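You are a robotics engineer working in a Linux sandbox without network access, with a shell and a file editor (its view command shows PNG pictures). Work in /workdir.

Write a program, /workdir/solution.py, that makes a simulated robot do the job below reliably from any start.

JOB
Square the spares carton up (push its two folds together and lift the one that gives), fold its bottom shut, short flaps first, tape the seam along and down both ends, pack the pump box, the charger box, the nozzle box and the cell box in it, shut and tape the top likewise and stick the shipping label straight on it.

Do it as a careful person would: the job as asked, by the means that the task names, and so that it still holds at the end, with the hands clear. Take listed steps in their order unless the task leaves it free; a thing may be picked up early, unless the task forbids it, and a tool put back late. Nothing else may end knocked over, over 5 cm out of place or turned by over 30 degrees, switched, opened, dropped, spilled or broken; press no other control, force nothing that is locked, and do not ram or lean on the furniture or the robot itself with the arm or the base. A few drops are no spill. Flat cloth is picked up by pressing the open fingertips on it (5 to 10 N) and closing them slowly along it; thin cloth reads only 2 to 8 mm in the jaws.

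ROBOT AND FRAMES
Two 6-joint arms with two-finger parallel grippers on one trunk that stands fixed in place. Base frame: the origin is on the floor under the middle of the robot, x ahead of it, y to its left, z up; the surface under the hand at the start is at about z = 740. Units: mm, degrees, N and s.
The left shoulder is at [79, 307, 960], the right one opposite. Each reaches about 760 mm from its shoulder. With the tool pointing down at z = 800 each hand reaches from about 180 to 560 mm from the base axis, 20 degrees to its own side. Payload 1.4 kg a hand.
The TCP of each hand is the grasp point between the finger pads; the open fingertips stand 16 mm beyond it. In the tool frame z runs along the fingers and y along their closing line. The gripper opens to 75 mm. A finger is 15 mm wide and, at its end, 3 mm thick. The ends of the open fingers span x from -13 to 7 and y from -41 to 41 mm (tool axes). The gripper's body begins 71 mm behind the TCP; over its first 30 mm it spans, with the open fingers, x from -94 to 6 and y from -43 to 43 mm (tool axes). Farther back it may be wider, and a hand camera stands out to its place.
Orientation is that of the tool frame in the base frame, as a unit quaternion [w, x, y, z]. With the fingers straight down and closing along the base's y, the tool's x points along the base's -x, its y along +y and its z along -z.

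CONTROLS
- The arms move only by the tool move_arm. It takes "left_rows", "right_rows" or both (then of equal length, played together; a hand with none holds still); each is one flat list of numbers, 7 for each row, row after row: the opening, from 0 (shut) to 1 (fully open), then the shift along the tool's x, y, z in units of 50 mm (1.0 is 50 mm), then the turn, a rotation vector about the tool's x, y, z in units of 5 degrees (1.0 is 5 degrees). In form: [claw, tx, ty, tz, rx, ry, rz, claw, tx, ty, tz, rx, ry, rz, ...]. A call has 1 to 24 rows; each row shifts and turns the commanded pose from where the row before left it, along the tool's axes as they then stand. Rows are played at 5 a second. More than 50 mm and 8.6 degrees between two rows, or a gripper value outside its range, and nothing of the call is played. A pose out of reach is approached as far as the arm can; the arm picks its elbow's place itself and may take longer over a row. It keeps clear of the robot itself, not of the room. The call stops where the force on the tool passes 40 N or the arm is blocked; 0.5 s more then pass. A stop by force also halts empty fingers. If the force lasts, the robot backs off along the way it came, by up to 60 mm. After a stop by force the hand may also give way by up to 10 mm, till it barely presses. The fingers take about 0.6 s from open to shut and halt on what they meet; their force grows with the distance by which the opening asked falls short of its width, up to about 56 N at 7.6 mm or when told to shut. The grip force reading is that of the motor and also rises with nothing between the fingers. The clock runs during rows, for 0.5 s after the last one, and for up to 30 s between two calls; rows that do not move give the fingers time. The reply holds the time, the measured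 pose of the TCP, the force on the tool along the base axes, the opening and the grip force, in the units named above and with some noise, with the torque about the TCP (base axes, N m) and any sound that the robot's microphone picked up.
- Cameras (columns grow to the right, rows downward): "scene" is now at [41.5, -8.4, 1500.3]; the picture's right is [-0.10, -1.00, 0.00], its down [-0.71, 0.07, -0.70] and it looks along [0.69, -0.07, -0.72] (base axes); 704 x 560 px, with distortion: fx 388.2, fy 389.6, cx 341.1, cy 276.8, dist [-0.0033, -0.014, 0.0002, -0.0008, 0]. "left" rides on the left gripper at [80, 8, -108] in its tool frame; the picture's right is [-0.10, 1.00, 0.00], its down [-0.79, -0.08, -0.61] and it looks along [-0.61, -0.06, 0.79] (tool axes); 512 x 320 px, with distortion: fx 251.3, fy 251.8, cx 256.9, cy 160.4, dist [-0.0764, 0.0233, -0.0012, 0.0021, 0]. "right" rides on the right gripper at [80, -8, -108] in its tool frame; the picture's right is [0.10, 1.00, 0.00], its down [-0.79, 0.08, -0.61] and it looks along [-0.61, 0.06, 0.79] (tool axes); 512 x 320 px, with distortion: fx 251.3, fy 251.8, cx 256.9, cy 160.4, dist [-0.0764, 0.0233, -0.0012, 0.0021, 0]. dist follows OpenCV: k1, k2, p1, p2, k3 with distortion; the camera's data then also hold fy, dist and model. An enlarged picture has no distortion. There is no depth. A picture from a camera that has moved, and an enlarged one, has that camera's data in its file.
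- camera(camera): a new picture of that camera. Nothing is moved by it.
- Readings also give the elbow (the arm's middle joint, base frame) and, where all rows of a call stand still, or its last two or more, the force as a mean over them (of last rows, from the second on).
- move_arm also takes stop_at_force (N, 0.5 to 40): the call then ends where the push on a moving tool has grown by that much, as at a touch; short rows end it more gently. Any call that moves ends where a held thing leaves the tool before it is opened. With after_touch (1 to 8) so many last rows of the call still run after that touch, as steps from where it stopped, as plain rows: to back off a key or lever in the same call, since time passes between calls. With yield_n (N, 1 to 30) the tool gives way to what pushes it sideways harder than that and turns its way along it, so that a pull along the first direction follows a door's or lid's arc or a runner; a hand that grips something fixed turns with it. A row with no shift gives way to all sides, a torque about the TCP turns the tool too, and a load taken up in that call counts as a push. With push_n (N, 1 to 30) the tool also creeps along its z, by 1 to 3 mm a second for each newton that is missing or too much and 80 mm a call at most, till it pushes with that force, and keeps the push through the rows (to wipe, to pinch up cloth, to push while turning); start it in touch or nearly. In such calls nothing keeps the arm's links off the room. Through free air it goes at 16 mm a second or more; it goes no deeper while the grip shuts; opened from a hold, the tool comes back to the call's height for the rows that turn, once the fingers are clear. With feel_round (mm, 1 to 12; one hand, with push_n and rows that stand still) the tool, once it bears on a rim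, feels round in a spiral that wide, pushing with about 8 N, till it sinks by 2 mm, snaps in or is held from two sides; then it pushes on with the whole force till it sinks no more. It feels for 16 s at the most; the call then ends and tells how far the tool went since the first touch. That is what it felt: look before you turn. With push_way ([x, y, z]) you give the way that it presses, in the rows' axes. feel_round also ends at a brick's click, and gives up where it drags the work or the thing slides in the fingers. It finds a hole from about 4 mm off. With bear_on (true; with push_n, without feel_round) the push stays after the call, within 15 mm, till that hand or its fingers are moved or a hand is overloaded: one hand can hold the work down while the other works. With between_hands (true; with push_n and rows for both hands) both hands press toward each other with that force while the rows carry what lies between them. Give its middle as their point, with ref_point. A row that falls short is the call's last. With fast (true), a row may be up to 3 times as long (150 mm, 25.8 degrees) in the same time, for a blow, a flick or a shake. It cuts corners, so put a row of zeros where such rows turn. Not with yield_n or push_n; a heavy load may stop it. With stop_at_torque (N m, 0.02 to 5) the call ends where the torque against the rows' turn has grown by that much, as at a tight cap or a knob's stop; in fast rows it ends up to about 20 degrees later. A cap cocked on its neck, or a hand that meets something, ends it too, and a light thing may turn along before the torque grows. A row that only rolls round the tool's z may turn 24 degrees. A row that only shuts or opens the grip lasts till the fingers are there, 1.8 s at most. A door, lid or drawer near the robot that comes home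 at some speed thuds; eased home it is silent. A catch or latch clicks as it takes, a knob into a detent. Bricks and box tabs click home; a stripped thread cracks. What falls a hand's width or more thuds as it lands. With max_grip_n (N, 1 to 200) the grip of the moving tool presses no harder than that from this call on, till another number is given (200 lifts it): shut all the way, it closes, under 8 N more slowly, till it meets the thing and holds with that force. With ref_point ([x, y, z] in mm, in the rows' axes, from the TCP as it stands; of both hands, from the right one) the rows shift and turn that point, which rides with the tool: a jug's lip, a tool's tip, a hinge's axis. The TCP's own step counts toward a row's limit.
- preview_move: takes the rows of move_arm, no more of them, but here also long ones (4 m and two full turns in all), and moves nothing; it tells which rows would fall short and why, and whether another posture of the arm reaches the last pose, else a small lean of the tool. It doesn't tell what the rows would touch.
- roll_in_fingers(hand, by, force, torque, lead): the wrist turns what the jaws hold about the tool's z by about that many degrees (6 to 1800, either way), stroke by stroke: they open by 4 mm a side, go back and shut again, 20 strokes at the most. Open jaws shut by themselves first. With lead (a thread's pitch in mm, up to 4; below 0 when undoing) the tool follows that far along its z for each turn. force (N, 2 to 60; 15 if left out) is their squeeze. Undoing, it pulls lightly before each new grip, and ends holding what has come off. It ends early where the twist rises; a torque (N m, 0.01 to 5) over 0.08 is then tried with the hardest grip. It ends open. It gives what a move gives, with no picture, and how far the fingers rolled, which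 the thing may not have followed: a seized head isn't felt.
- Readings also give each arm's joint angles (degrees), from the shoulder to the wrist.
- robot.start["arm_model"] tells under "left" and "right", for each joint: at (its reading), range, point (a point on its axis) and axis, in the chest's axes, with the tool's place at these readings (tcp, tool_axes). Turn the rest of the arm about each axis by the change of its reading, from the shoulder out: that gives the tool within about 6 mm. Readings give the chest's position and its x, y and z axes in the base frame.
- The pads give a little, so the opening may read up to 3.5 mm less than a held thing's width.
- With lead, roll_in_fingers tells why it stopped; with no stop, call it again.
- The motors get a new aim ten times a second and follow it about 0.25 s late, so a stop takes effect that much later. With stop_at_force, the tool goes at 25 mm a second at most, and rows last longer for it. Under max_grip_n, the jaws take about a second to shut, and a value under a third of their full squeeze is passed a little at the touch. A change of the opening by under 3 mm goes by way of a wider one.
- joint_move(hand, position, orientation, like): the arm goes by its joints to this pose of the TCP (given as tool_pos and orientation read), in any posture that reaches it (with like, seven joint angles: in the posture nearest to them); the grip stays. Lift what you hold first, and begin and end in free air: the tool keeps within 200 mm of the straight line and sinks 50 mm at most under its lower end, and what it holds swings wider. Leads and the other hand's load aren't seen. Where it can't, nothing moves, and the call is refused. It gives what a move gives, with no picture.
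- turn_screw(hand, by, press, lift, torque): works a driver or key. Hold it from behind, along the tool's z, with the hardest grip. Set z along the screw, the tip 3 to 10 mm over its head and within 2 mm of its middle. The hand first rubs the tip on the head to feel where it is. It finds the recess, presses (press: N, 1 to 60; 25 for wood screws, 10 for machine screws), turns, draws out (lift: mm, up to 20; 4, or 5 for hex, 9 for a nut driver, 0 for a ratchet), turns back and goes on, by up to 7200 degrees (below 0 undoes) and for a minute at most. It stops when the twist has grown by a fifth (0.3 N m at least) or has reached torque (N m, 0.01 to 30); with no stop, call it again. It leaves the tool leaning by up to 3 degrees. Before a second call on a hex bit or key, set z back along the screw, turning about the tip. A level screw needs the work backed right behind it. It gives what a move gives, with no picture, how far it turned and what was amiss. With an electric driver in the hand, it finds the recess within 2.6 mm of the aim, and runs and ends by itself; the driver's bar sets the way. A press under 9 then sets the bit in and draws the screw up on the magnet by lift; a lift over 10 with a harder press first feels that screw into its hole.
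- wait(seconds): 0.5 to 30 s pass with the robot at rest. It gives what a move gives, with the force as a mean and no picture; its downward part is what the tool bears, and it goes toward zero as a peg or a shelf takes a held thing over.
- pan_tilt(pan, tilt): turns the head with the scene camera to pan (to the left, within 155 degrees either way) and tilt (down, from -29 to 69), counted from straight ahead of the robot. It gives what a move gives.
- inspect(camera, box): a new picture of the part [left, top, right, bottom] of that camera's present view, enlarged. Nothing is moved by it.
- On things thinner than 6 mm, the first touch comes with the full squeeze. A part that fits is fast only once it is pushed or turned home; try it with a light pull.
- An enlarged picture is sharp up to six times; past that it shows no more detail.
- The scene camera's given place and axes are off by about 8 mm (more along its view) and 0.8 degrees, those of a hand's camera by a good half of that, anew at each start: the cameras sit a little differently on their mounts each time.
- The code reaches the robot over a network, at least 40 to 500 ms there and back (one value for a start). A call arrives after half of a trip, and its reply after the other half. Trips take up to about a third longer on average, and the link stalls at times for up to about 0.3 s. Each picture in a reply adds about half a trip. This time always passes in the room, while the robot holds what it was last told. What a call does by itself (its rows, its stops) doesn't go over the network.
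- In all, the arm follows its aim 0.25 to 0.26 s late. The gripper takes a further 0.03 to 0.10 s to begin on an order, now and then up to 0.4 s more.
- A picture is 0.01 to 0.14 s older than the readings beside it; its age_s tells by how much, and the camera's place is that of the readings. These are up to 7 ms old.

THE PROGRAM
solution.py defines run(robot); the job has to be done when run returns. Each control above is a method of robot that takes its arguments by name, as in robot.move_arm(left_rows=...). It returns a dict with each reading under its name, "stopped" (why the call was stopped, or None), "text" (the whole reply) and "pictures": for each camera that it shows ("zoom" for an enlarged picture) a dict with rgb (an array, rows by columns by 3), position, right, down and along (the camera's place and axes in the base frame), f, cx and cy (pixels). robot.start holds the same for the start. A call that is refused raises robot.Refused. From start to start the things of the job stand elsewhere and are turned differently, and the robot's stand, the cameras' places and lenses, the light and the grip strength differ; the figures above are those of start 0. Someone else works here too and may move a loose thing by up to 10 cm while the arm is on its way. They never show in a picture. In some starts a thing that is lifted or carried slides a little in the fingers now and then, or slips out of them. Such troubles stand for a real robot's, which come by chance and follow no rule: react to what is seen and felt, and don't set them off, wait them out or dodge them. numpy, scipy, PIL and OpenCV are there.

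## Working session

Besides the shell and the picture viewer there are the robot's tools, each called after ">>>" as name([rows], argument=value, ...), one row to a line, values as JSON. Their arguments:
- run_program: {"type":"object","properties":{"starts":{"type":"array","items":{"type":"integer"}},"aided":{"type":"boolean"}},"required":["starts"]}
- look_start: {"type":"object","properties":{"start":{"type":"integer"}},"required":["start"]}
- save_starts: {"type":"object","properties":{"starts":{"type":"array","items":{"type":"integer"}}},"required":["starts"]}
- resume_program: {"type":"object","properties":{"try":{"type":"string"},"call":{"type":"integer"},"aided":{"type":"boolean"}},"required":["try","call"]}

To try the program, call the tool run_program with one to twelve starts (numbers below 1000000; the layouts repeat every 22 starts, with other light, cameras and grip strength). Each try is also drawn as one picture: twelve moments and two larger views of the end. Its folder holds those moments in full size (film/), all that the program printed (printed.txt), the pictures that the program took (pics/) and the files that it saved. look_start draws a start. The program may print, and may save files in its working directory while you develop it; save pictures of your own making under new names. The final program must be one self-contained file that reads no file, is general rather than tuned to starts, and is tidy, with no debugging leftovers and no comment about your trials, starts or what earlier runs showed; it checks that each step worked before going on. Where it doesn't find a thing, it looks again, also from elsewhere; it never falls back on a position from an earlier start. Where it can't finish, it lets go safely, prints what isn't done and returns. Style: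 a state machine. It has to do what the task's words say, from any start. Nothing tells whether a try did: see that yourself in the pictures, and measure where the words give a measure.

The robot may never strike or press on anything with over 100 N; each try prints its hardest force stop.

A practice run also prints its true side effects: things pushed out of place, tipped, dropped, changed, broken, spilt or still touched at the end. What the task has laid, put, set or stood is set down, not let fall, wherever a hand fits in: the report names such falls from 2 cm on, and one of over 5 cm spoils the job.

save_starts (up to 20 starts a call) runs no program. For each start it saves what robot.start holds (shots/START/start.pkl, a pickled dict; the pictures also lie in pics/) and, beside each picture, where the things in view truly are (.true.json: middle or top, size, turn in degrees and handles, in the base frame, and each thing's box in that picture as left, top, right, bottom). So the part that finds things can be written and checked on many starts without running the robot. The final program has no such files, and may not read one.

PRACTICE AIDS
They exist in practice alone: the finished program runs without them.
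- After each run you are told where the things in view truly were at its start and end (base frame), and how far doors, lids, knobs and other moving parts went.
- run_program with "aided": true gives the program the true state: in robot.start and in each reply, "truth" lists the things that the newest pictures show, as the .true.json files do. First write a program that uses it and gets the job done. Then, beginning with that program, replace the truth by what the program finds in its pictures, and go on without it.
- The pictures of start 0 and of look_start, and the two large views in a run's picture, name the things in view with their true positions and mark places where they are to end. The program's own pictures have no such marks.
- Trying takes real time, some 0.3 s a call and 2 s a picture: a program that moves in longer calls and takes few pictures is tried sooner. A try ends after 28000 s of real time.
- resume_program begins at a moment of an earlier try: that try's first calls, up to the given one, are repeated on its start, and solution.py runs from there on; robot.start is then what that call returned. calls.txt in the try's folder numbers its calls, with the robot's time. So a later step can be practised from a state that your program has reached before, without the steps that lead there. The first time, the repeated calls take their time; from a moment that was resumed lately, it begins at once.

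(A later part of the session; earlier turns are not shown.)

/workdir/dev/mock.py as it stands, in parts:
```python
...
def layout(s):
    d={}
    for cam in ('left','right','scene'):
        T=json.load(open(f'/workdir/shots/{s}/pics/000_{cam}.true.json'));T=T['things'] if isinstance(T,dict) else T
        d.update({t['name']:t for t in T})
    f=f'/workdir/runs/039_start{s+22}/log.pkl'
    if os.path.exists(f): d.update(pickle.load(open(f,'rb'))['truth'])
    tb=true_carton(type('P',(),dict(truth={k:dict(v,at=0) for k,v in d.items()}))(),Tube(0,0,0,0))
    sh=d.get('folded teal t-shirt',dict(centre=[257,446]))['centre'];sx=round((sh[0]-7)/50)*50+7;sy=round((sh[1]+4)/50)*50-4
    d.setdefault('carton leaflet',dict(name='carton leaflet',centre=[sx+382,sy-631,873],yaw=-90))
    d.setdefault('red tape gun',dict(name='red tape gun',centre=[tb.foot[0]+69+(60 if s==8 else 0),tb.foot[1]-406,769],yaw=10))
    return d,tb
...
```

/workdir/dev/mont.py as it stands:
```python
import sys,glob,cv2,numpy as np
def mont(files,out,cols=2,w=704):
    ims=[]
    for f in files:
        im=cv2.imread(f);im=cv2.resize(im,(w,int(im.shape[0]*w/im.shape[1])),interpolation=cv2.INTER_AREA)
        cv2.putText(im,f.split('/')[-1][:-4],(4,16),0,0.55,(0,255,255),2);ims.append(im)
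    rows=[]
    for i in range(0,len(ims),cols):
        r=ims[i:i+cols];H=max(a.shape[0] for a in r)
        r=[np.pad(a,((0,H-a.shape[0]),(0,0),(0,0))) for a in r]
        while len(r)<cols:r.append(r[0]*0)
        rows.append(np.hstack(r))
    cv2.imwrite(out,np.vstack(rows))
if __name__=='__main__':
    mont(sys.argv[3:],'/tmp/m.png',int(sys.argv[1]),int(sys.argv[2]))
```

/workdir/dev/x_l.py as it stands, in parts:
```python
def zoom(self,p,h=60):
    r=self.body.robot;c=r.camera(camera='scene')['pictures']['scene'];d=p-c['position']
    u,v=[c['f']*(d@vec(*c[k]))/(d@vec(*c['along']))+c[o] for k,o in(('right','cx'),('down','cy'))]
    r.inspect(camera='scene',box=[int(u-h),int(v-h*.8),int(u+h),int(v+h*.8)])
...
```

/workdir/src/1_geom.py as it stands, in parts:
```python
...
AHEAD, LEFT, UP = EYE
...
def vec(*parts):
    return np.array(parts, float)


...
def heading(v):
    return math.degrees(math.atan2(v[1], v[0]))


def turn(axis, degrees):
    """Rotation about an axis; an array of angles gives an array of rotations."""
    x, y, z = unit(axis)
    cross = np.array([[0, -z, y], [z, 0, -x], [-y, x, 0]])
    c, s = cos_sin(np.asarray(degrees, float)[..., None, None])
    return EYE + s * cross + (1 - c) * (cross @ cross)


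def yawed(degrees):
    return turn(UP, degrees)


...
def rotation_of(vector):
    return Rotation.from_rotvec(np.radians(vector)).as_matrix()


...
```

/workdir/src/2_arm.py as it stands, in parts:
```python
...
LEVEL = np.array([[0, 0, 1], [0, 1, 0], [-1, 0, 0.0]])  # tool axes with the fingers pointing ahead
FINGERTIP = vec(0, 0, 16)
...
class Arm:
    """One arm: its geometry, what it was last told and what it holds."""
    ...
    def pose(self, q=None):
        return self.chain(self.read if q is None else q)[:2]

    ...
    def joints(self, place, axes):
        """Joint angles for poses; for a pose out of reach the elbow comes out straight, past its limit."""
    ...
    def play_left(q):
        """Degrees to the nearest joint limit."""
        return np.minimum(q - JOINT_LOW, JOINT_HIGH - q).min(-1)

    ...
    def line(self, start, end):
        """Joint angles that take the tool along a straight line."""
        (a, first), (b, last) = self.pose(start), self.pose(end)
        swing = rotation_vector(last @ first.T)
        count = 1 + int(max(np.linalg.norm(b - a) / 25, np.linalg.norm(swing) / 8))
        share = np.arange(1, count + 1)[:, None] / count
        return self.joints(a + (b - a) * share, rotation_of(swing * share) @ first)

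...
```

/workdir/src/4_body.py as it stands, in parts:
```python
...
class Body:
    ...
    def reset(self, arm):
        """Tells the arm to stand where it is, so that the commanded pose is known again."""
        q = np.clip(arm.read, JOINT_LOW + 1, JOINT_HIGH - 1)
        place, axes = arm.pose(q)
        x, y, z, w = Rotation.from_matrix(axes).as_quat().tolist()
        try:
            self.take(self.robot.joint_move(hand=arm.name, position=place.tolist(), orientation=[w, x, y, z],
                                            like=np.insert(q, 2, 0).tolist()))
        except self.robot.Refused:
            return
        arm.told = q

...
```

View /tmp/m.png

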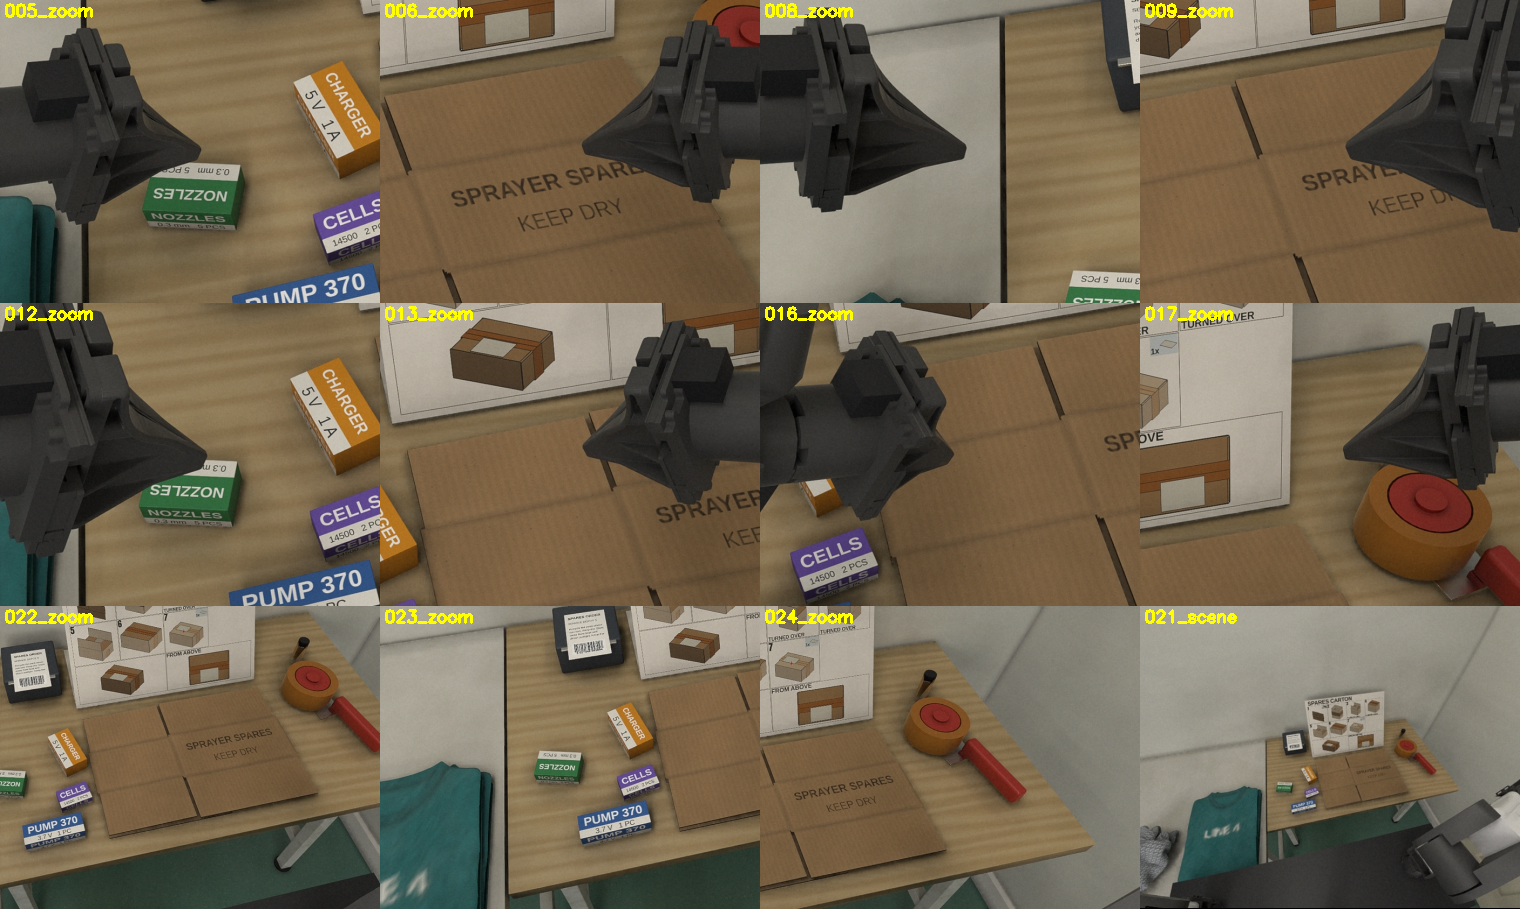

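```bash
cd /workdir; cat > dev/off0.py <<'EOF'
import glob,pickle,json,sys,os
exec(''.join(open(f).read() for f in sorted(glob.glob('/workdir/src/[0-9]*.py'))))
np.set_printoptions(precision=1,suppress=True,linewidth=190)
EOF
cat > dev/t30.py <<'EOF'
exec(open('/workdir/dev/off0.py').read())
A=[Arm('left'),Arm('right')]
C0=vec(36,-17,1494);R0=np.array([[-0.2096,-0.9778,0.0],[-0.7499,0.1607,-0.6417],[0.6274,-0.1345,-0.767]])
sig=np.r_[6,6,8,.6,.6,.6,[1.2]*6,[4]*3,[.4]*3,[1.2]*6,[4]*3,[.4]*3]
def cam(x): return C0+x[:3],R0@rotation_of(x[3:6])
def tip(x,k,q):
    y=x[6+12*k:18+12*k];p,R=A[k].pose(q+y[:6]);return (p+R@FINGERTIP-A[k].base)@rotation_of(y[9:]).T+A[k].base+y[6:9]
def proj(x,p):
    c,R=cam(x);d=R@(p-c);return d[:2]/d[2]*800
def post(k,p,pitch,bend,roll):
    a=A[k];R=yawed(heading(p-a.base))@turn(LEFT,pitch)@yawed(-a.side*bend)@turn(AHEAD,-a.side*roll)@LEVEL
    return a.joints(p-R@FINGERTIP,R)
def jac(f):
    z=np.zeros(len(sig));f0=f(z);return np.array([(f(z+np.eye(len(sig))[i]*sig[i]*.01)-f0)/.01 for i in range(len(sig))]).T
tests=[(0,(450,200,760),90,0,0),(0,(620,200,760),55,0,0),(1,(330,50,760),90,0,-30),(1,(420,-150,760),90,0,70),(0,(420,-20,830),10,50,0),(1,(420,-280,830),15,70,0),(1,(420,-150,930),20,60,90),(0,(420,-70,930),60,30,0),(1,(520,-520,760),70,0,0),(0,(720,100,815),12,0,90)]
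def err(x,t):
    k,p=t[0],vec(*t[1]);q=post(k,p,*t[2:]);P=tip(x,k,q);u=proj(x,p);d=R0.T@np.r_[u/800,1];s=C0+d*(p[2]-C0[2])/d[2];return P-s
Jt=[jac(lambda x:err(x,t)) for t in tests]
def design(name,S,touch=(),carton=False,noise=1.0):
    rows=[np.eye(len(sig))]
    for k in(0,1):
        for s in S:
            p=vec(s[0],s[1]*A[k].side-60,s[2]);q=post(k,p,*s[3:]);assert A[k].play_left(q)>0,(k,s,q)
            rows.append(jac(lambda x:proj(x,tip(x,k,q)))/noise)
        for s in touch:
            p=vec(s[0],s[1]*A[k].side-60,740);q=post(k,p,*s[2:]);rows.append(jac(lambda x:np.r_[proj(x,tip(x,k,q)),tip(x,k,q)[2]])/noise)
    if carton:
        P=np.array([[420+a*137,-130+b*208,745] for a in(-1,1) for b in(-1,1)],float)
        def f(x):
            c,R=cam(x);o=[]
            for p in P:
                d=R0.T@np.r_[proj(x,p)/800,1];o.append(C0+d*(745-C0[2])/d[2])
            return pdist(np.array(o))
        rows.append(jac(f)/0.6)
    J=np.vstack(rows);cov=np.linalg.inv(J.T@J)
    e=np.array([np.sqrt(np.diag(j@cov@j.T)) for j in Jt]);print('%-22s'%name,'mean xyz',e.mean(0),'each',np.linalg.norm(e,axis=1))
from scipy.spatial.distance import pdist
S4=[(400,250,830,70,0,0),(420,60,900,20,55,80),(520,150,850,45,20,-60),(330,0,820,85,0,70)]
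S8=S4+[(560,380,860,30,0,90),(350,130,1000,10,60,0),(300,330,830,90,20,-60),(480,-60,850,30,10,0)]
S12=S8+[(400,200,1050,30,40,-80),(330,100,810,50,60,0),(450,420,820,60,-30,0),(440,0,960,50,20,90)]
T1=[(400,280,60,20,0)];T2=T1+[(330,60,45,20,0)]
design('none',[])
for n,S in(('4',S4),('8',S8),('12',S12)):
    design(n,S);design(n+' carton',S,carton=True);design(n+' touch1',S,T1);design(n+' touch2',S,T2);design(n+' carton touch1',S,T1,True)
EOF
python3 dev/t30.py
```

```text
none                   mean xyz [16.9 15.9 12.1] each [25.3 30.3 24.5 24.7 24.5 22.5 21.7 25.  30.1 33.3]
4                      mean xyz [9.1 8.6 6.2] each [13.4 15.9 12.4 12.9 12.9 13.2 12.3 12.3 17.  17.5]
4 carton               mean xyz [6.6 8.1 4.4] each [10.8 12.5 10.5 10.5 10.7 10.9 10.5 10.5 13.4 13.6]
4 touch1               mean xyz [7.9 8.4 2.3] each [11.4 13.3 10.5 10.8 11.  11.2 10.4 10.4 14.2 14.4]
4 touch2               mean xyz [7.1 8.1 1.9] each [10.7 12.4  9.6 10.2  9.9 10.5  9.8  9.7 13.4 13.4]
4 carton touch1        mean xyz [6.4 8.1 2.2] each [10.2 11.7  9.8  9.8  9.8 10.1  9.6  9.7 12.5 12.6]Traceback (most recent call last):
  File "/workdir/dev/t30.py", line 44, in <module>
    design(n,S);design(n+' carton',S,carton=True);design(n+' touch1',S,T1);design(n+' touch2',S,T2);design(n+' carton touch1',S,T1,True)
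    ~~~~~~^^^^^
  File "/workdir/dev/t30.py", line 23, in design
    p=vec(s[0],s[1]*A[k].side-60,s[2]);q=post(k,p,*s[3:]);assert A[k].play_left(q)>0,(k,s,q)
                                                                 ^^^^^^^^^^^^^^^^^^^
AssertionError: (1, (350, 130, 1000, 10, 60, 0), array([ -13.9,   17.4,  109.9,   98.1,    7.1, -127. ]))
```

```bash
cd /workdir; sed -i 's/return P-s$/return P+s-2*p/; s/(350,130,1000,10,60,0)/(400,130,1000,10,45,0)/; s/;assert A\[k\].play_left(q)>0,(k,s,q)//' dev/t30.py; python3 dev/t30.py
```

```text
none                   mean xyz [16.9 15.9 12.1] each [25.3 30.3 24.5 24.7 24.5 22.5 21.7 25.  30.1 33.3]
4                      mean xyz [3.8 2.1 6.2] each [ 6.4  8.5  7.5  6.5  6.4  6.9  6.9  7.8  9.3 10.1]
4 carton               mean xyz [2.2 1.6 4.4] each [4.2 5.4 5.8 4.5 5.  5.1 4.9 5.1 5.9 6.6]
4 touch1               mean xyz [2.2 1.3 2.3] each [2.4 3.9 4.5 2.6 2.8 3.  2.5 3.6 4.3 5.1]
4 touch2               mean xyz [1.8 1.1 1.9] each [2.  3.3 3.6 2.1 1.7 2.8 2.1 2.6 3.7 4.4]
4 carton touch1        mean xyz [1.6 1.1 2.2] each [2.1 3.  4.4 2.4 2.6 2.8 2.3 3.2 3.1 4. ]
8                      mean xyz [3.  1.4 4.5] each [5.  6.3 5.2 4.9 4.7 5.3 5.2 5.6 6.9 7.3]
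8 carton               mean xyz [1.5 1.  2.6] each [2.8 2.9 3.5 3.1 3.1 3.5 3.3 2.7 3.4 3.2]
8 touch1               mean xyz [1.5 0.9 1.8] each [1.9 2.7 3.1 1.9 2.  2.4 2.  2.7 3.1 3.5]
8 touch2               mean xyz [1.3 0.8 1.6] each [1.7 2.5 2.7 1.7 1.4 2.3 1.8 2.1 2.8 3.2]
8 carton touch1        mean xyz [1.1 0.8 1.5] each [1.6 1.9 2.9 1.8 1.8 2.2 1.8 2.  2.3 2.3]
12                     mean xyz [2.7 1.3 4.1] each [4.5 5.7 4.7 4.5 4.4 4.8 4.7 4.7 6.3 6.8]
12 carton              mean xyz [1.3 0.9 2.3] each [2.4 2.6 3.3 2.8 2.6 3.  2.9 2.3 2.9 2.9]
12 touch1              mean xyz [1.2 0.8 1.6] each [1.6 2.4 2.8 1.8 1.8 1.9 1.7 2.  2.6 3.2]
12 touch2              mean xyz [1.1 0.7 1.3] each [1.4 2.2 2.3 1.5 1.3 1.8 1.5 1.7 2.4 2.9]
12 carton touch1       mean xyz [0.9 0.7 1.4] each [1.4 1.6 2.6 1.7 1.7 1.7 1.6 1.7 1.8 2.1]
```

```bash
cd /workdir; python3 dev/mont.py 4 400 $(for s in 22 23 25 26 27 28 29 30 31 32; do ls runs/039_start$s/pics/022_zoom.png; done) shots/14/pics/000_scene.png shots/21/pics/000_scene.png
```

```text
ls: cannot access 'runs/039_start23/pics/022_zoom.png': No such file or directory
ls: cannot access 'runs/039_start27/pics/022_zoom.png': No such file or directory
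ls: cannot access 'runs/039_start28/pics/022_zoom.png': No such file or directory
ls: cannot access 'runs/039_start29/pics/022_zoom.png': No such file or directory
ls: cannot access 'runs/039_start32/pics/022_zoom.png': No such file or directory
```

View /tmp/m.png

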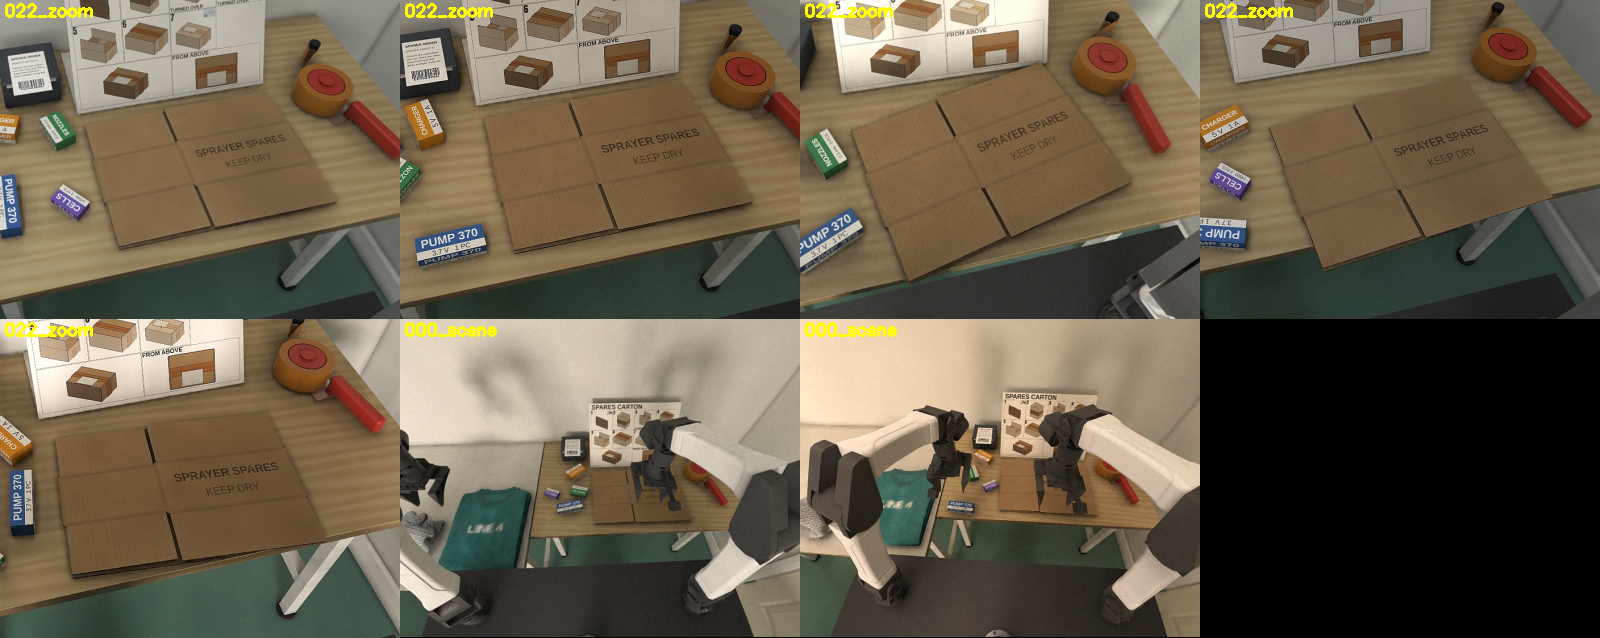

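```bash
cd /workdir; cat > dev/vis0.py <<'EOF'
exec(open('/workdir/dev/off0.py').read())
def loadpic(f):
    d=json.load(open(f.replace('.png','.json')));d['rgb']=cv2.imread(f)[...,::-1].copy();return d
def truth_of(s):
    d={}
    for cam in ('left','right','scene'):
        T=json.load(open(f'/workdir/shots/{s}/pics/000_{cam}.true.json'));T=T['things'] if isinstance(T,dict) else T
        d.update({t['name']:t for t in T})
    f=f'/workdir/runs/039_start{s+22}/log.pkl'
    if os.path.exists(f): d.update(pickle.load(open(f,'rb'))['truth'])
    return d
def px(p,P):
    d=(np.asarray(P,float)-p['position'])@np.array([p['right'],p['down'],p['along']]).T;return d[...,:2]/d[...,2:]*p['f']+(p['cx'],p['cy'])
EOF
cat > dev/t31.py <<'EOF'
exec(open('/workdir/dev/vis0.py').read())
np.set_printoptions(precision=2)
def feat(c): c=np.log(np.asarray(c,float)+6);return np.stack([c[...,0]-c[...,1],c[...,2]-c[...,1],c[...,1]],-1)
import matplotlib;matplotlib.use('Agg');import matplotlib.pyplot as plt
fig,ax=plt.subplots(3,4,figsize=(18,12))
for s,a in zip(range(22,33),ax.flat):
    z=loadpic(sorted(glob.glob(f'/workdir/runs/039_start{s}/pics/*zoom.png'))[-3]);im=cv2.GaussianBlur(z['rgb'],(0,0),1.5)[::3,::3].reshape(-1,3);F=feat(im)
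    a.scatter(F[:,0],F[:,1],c=im/255,s=1);a.set_xlim(-.8,1.2);a.set_ylim(-1.3,.9);a.grid();a.set_title(str(s))
plt.tight_layout();plt.savefig('/tmp/m.png',dpi=80)
EOF
python3 dev/t31.py
```

```text
Traceback (most recent call last):
  File "/workdir/dev/t31.py", line 4, in <module>
    import matplotlib;matplotlib.use('Agg');import matplotlib.pyplot as plt
    ^^^^^^^^^^^^^^^^^
ModuleNotFoundError: No module named 'matplotlib'
```

View /tmp/m.png

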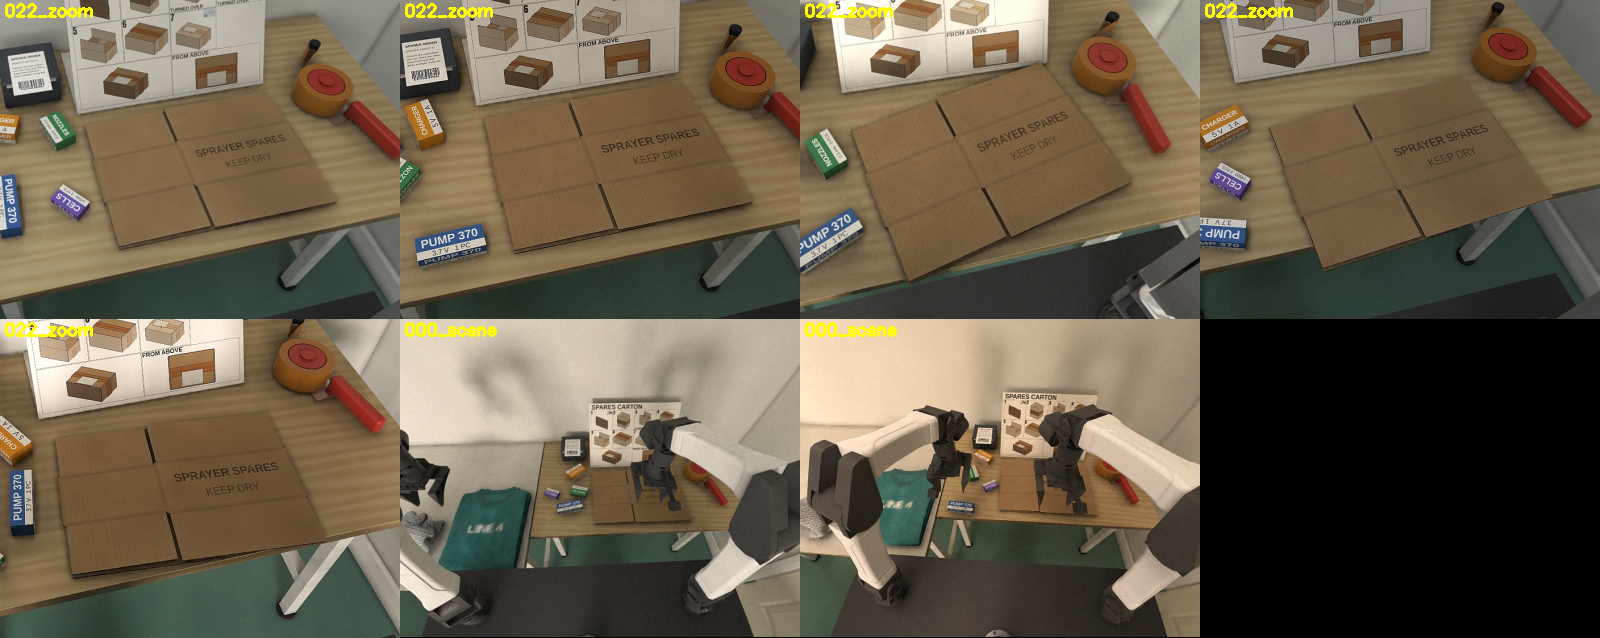

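```bash
cd /workdir; cat > dev/t31.py <<'EOF'
exec(open('/workdir/dev/vis0.py').read())
np.set_printoptions(precision=2)
def feat(c): c=np.log(np.asarray(c,float)+1);return np.stack([c[...,0]-c[...,1],c[...,2]-c[...,1],c[...,1]],-1)
out=[]
for s in list(range(22,33))+[0]:
    if s: z=loadpic(sorted(glob.glob(f'/workdir/runs/039_start{s}/pics/*zoom.png'))[-3])
    else: z=loadpic('/workdir/runs/061_start18/pics/369_zoom.png')
    im=cv2.GaussianBlur(z['rgb'],(0,0),1.5).reshape(-1,3);F=feat(im)
    c=np.full((380,380,3),255,np.uint8);u=((F[:,0]+.7)*200).astype(int).clip(0,379);v=((.7-F[:,1])*200).astype(int).clip(0,379)
    for g in range(-2,4): cv2.line(c,(140+g*100,0),(140+g*100,379),(200,200,200));cv2.line(c,(0,140+g*100),(379,140+g*100),(200,200,200))
    H=np.zeros((380,380));np.add.at(H,(v,u),1);k=H[v,u]>3;c[v[k],u[k]]=im[k];c[H>250]=(0,0,0);cv2.putText(c,str(s),(5,20),0,.6,(0,0,0));out.append(c)
cv2.imwrite('/tmp/m.png',np.vstack([np.hstack(out[i:i+4]) for i in(0,4,8)])[...,::-1])
EOF
python3 dev/t31.py
```

```text
(no output)
```

View /tmp/m.png

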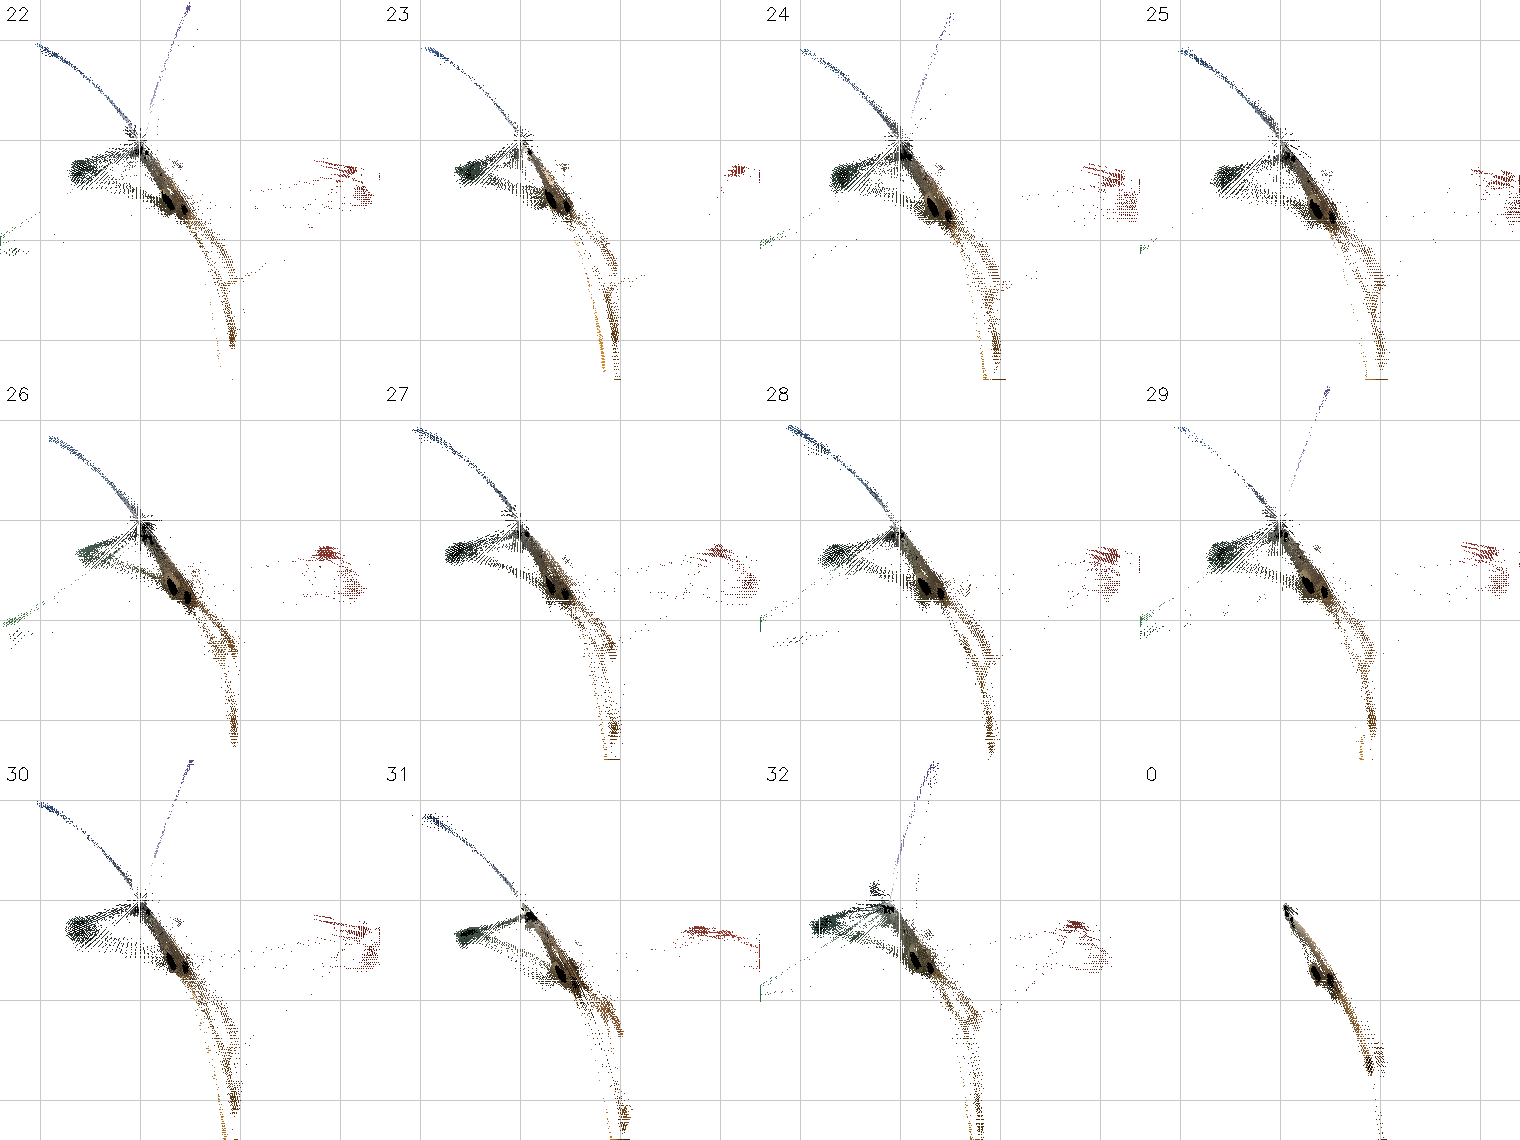

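```bash
cd /workdir; ls runs/0*/look_*.pkl | wc -l; cat > dev/t32.py <<'EOF'
exec(open('/workdir/dev/vis0.py').read())
def feat(c): c=np.log(cv2.GaussianBlur(c.astype(np.float32),(0,0),1.5)+2);return np.stack([c[...,0]-c[...,1],c[...,2]-c[...,1],c[...,1]],-1)
out=[]
Z=[loadpic(sorted(glob.glob(f'/workdir/runs/039_start{s}/pics/*zoom.png'))[-3])['rgb'] for s in(26,31,32,28)]
L=sorted(glob.glob('/workdir/runs/05[0-7]*/look_*.pkl'));Z+=[pickle.load(open(f,'rb'))[1]['rgb'] for f in L[::max(1,len(L)//8)][:8]]
for z in Z:
    F=feat(z);d=F[...,0]+.45*F[...,1];m=(F[...,1]<-.2)&(F[...,1]>-.5)&(abs(d)<.2)
    h,e=np.histogram(d[m],80,(-.2,.2));h=np.convolve(h,[1,2,3,2,1],'same');print([round(e[i],3) for i in range(1,79) if h[i]>h[i-1] and h[i]>=h[i+1] and h[i]>h.max()/6])
    out.append(cv2.resize(np.clip((d+.06)/.18*255,0,255).astype(np.uint8),(380,302),interpolation=cv2.INTER_AREA))
cv2.imwrite('/tmp/m.png',np.vstack([np.hstack(out[i:i+4]) for i in(0,4,8)]))
EOF
python3 dev/t32.py
```

```text
54
[np.float32(0.005), np.float32(0.06)]
[np.float32(0.035), np.float32(0.085)]
[np.float32(-0.065), np.float32(-0.005)]
[np.float32(-0.03), np.float32(0.035)]
[np.float32(0.0), np.float32(0.07)]
[np.float32(0.01), np.float32(0.07)]
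[np.float32(0.01), np.float32(0.07)]
[np.float32(0.015), np.float32(0.07)]
[np.float32(0.01), np.float32(0.07)]
[np.float32(0.015), np.float32(0.07)]
[np.float32(0.01), np.float32(0.07)]
[np.float32(0.015), np.float32(0.07)]
```

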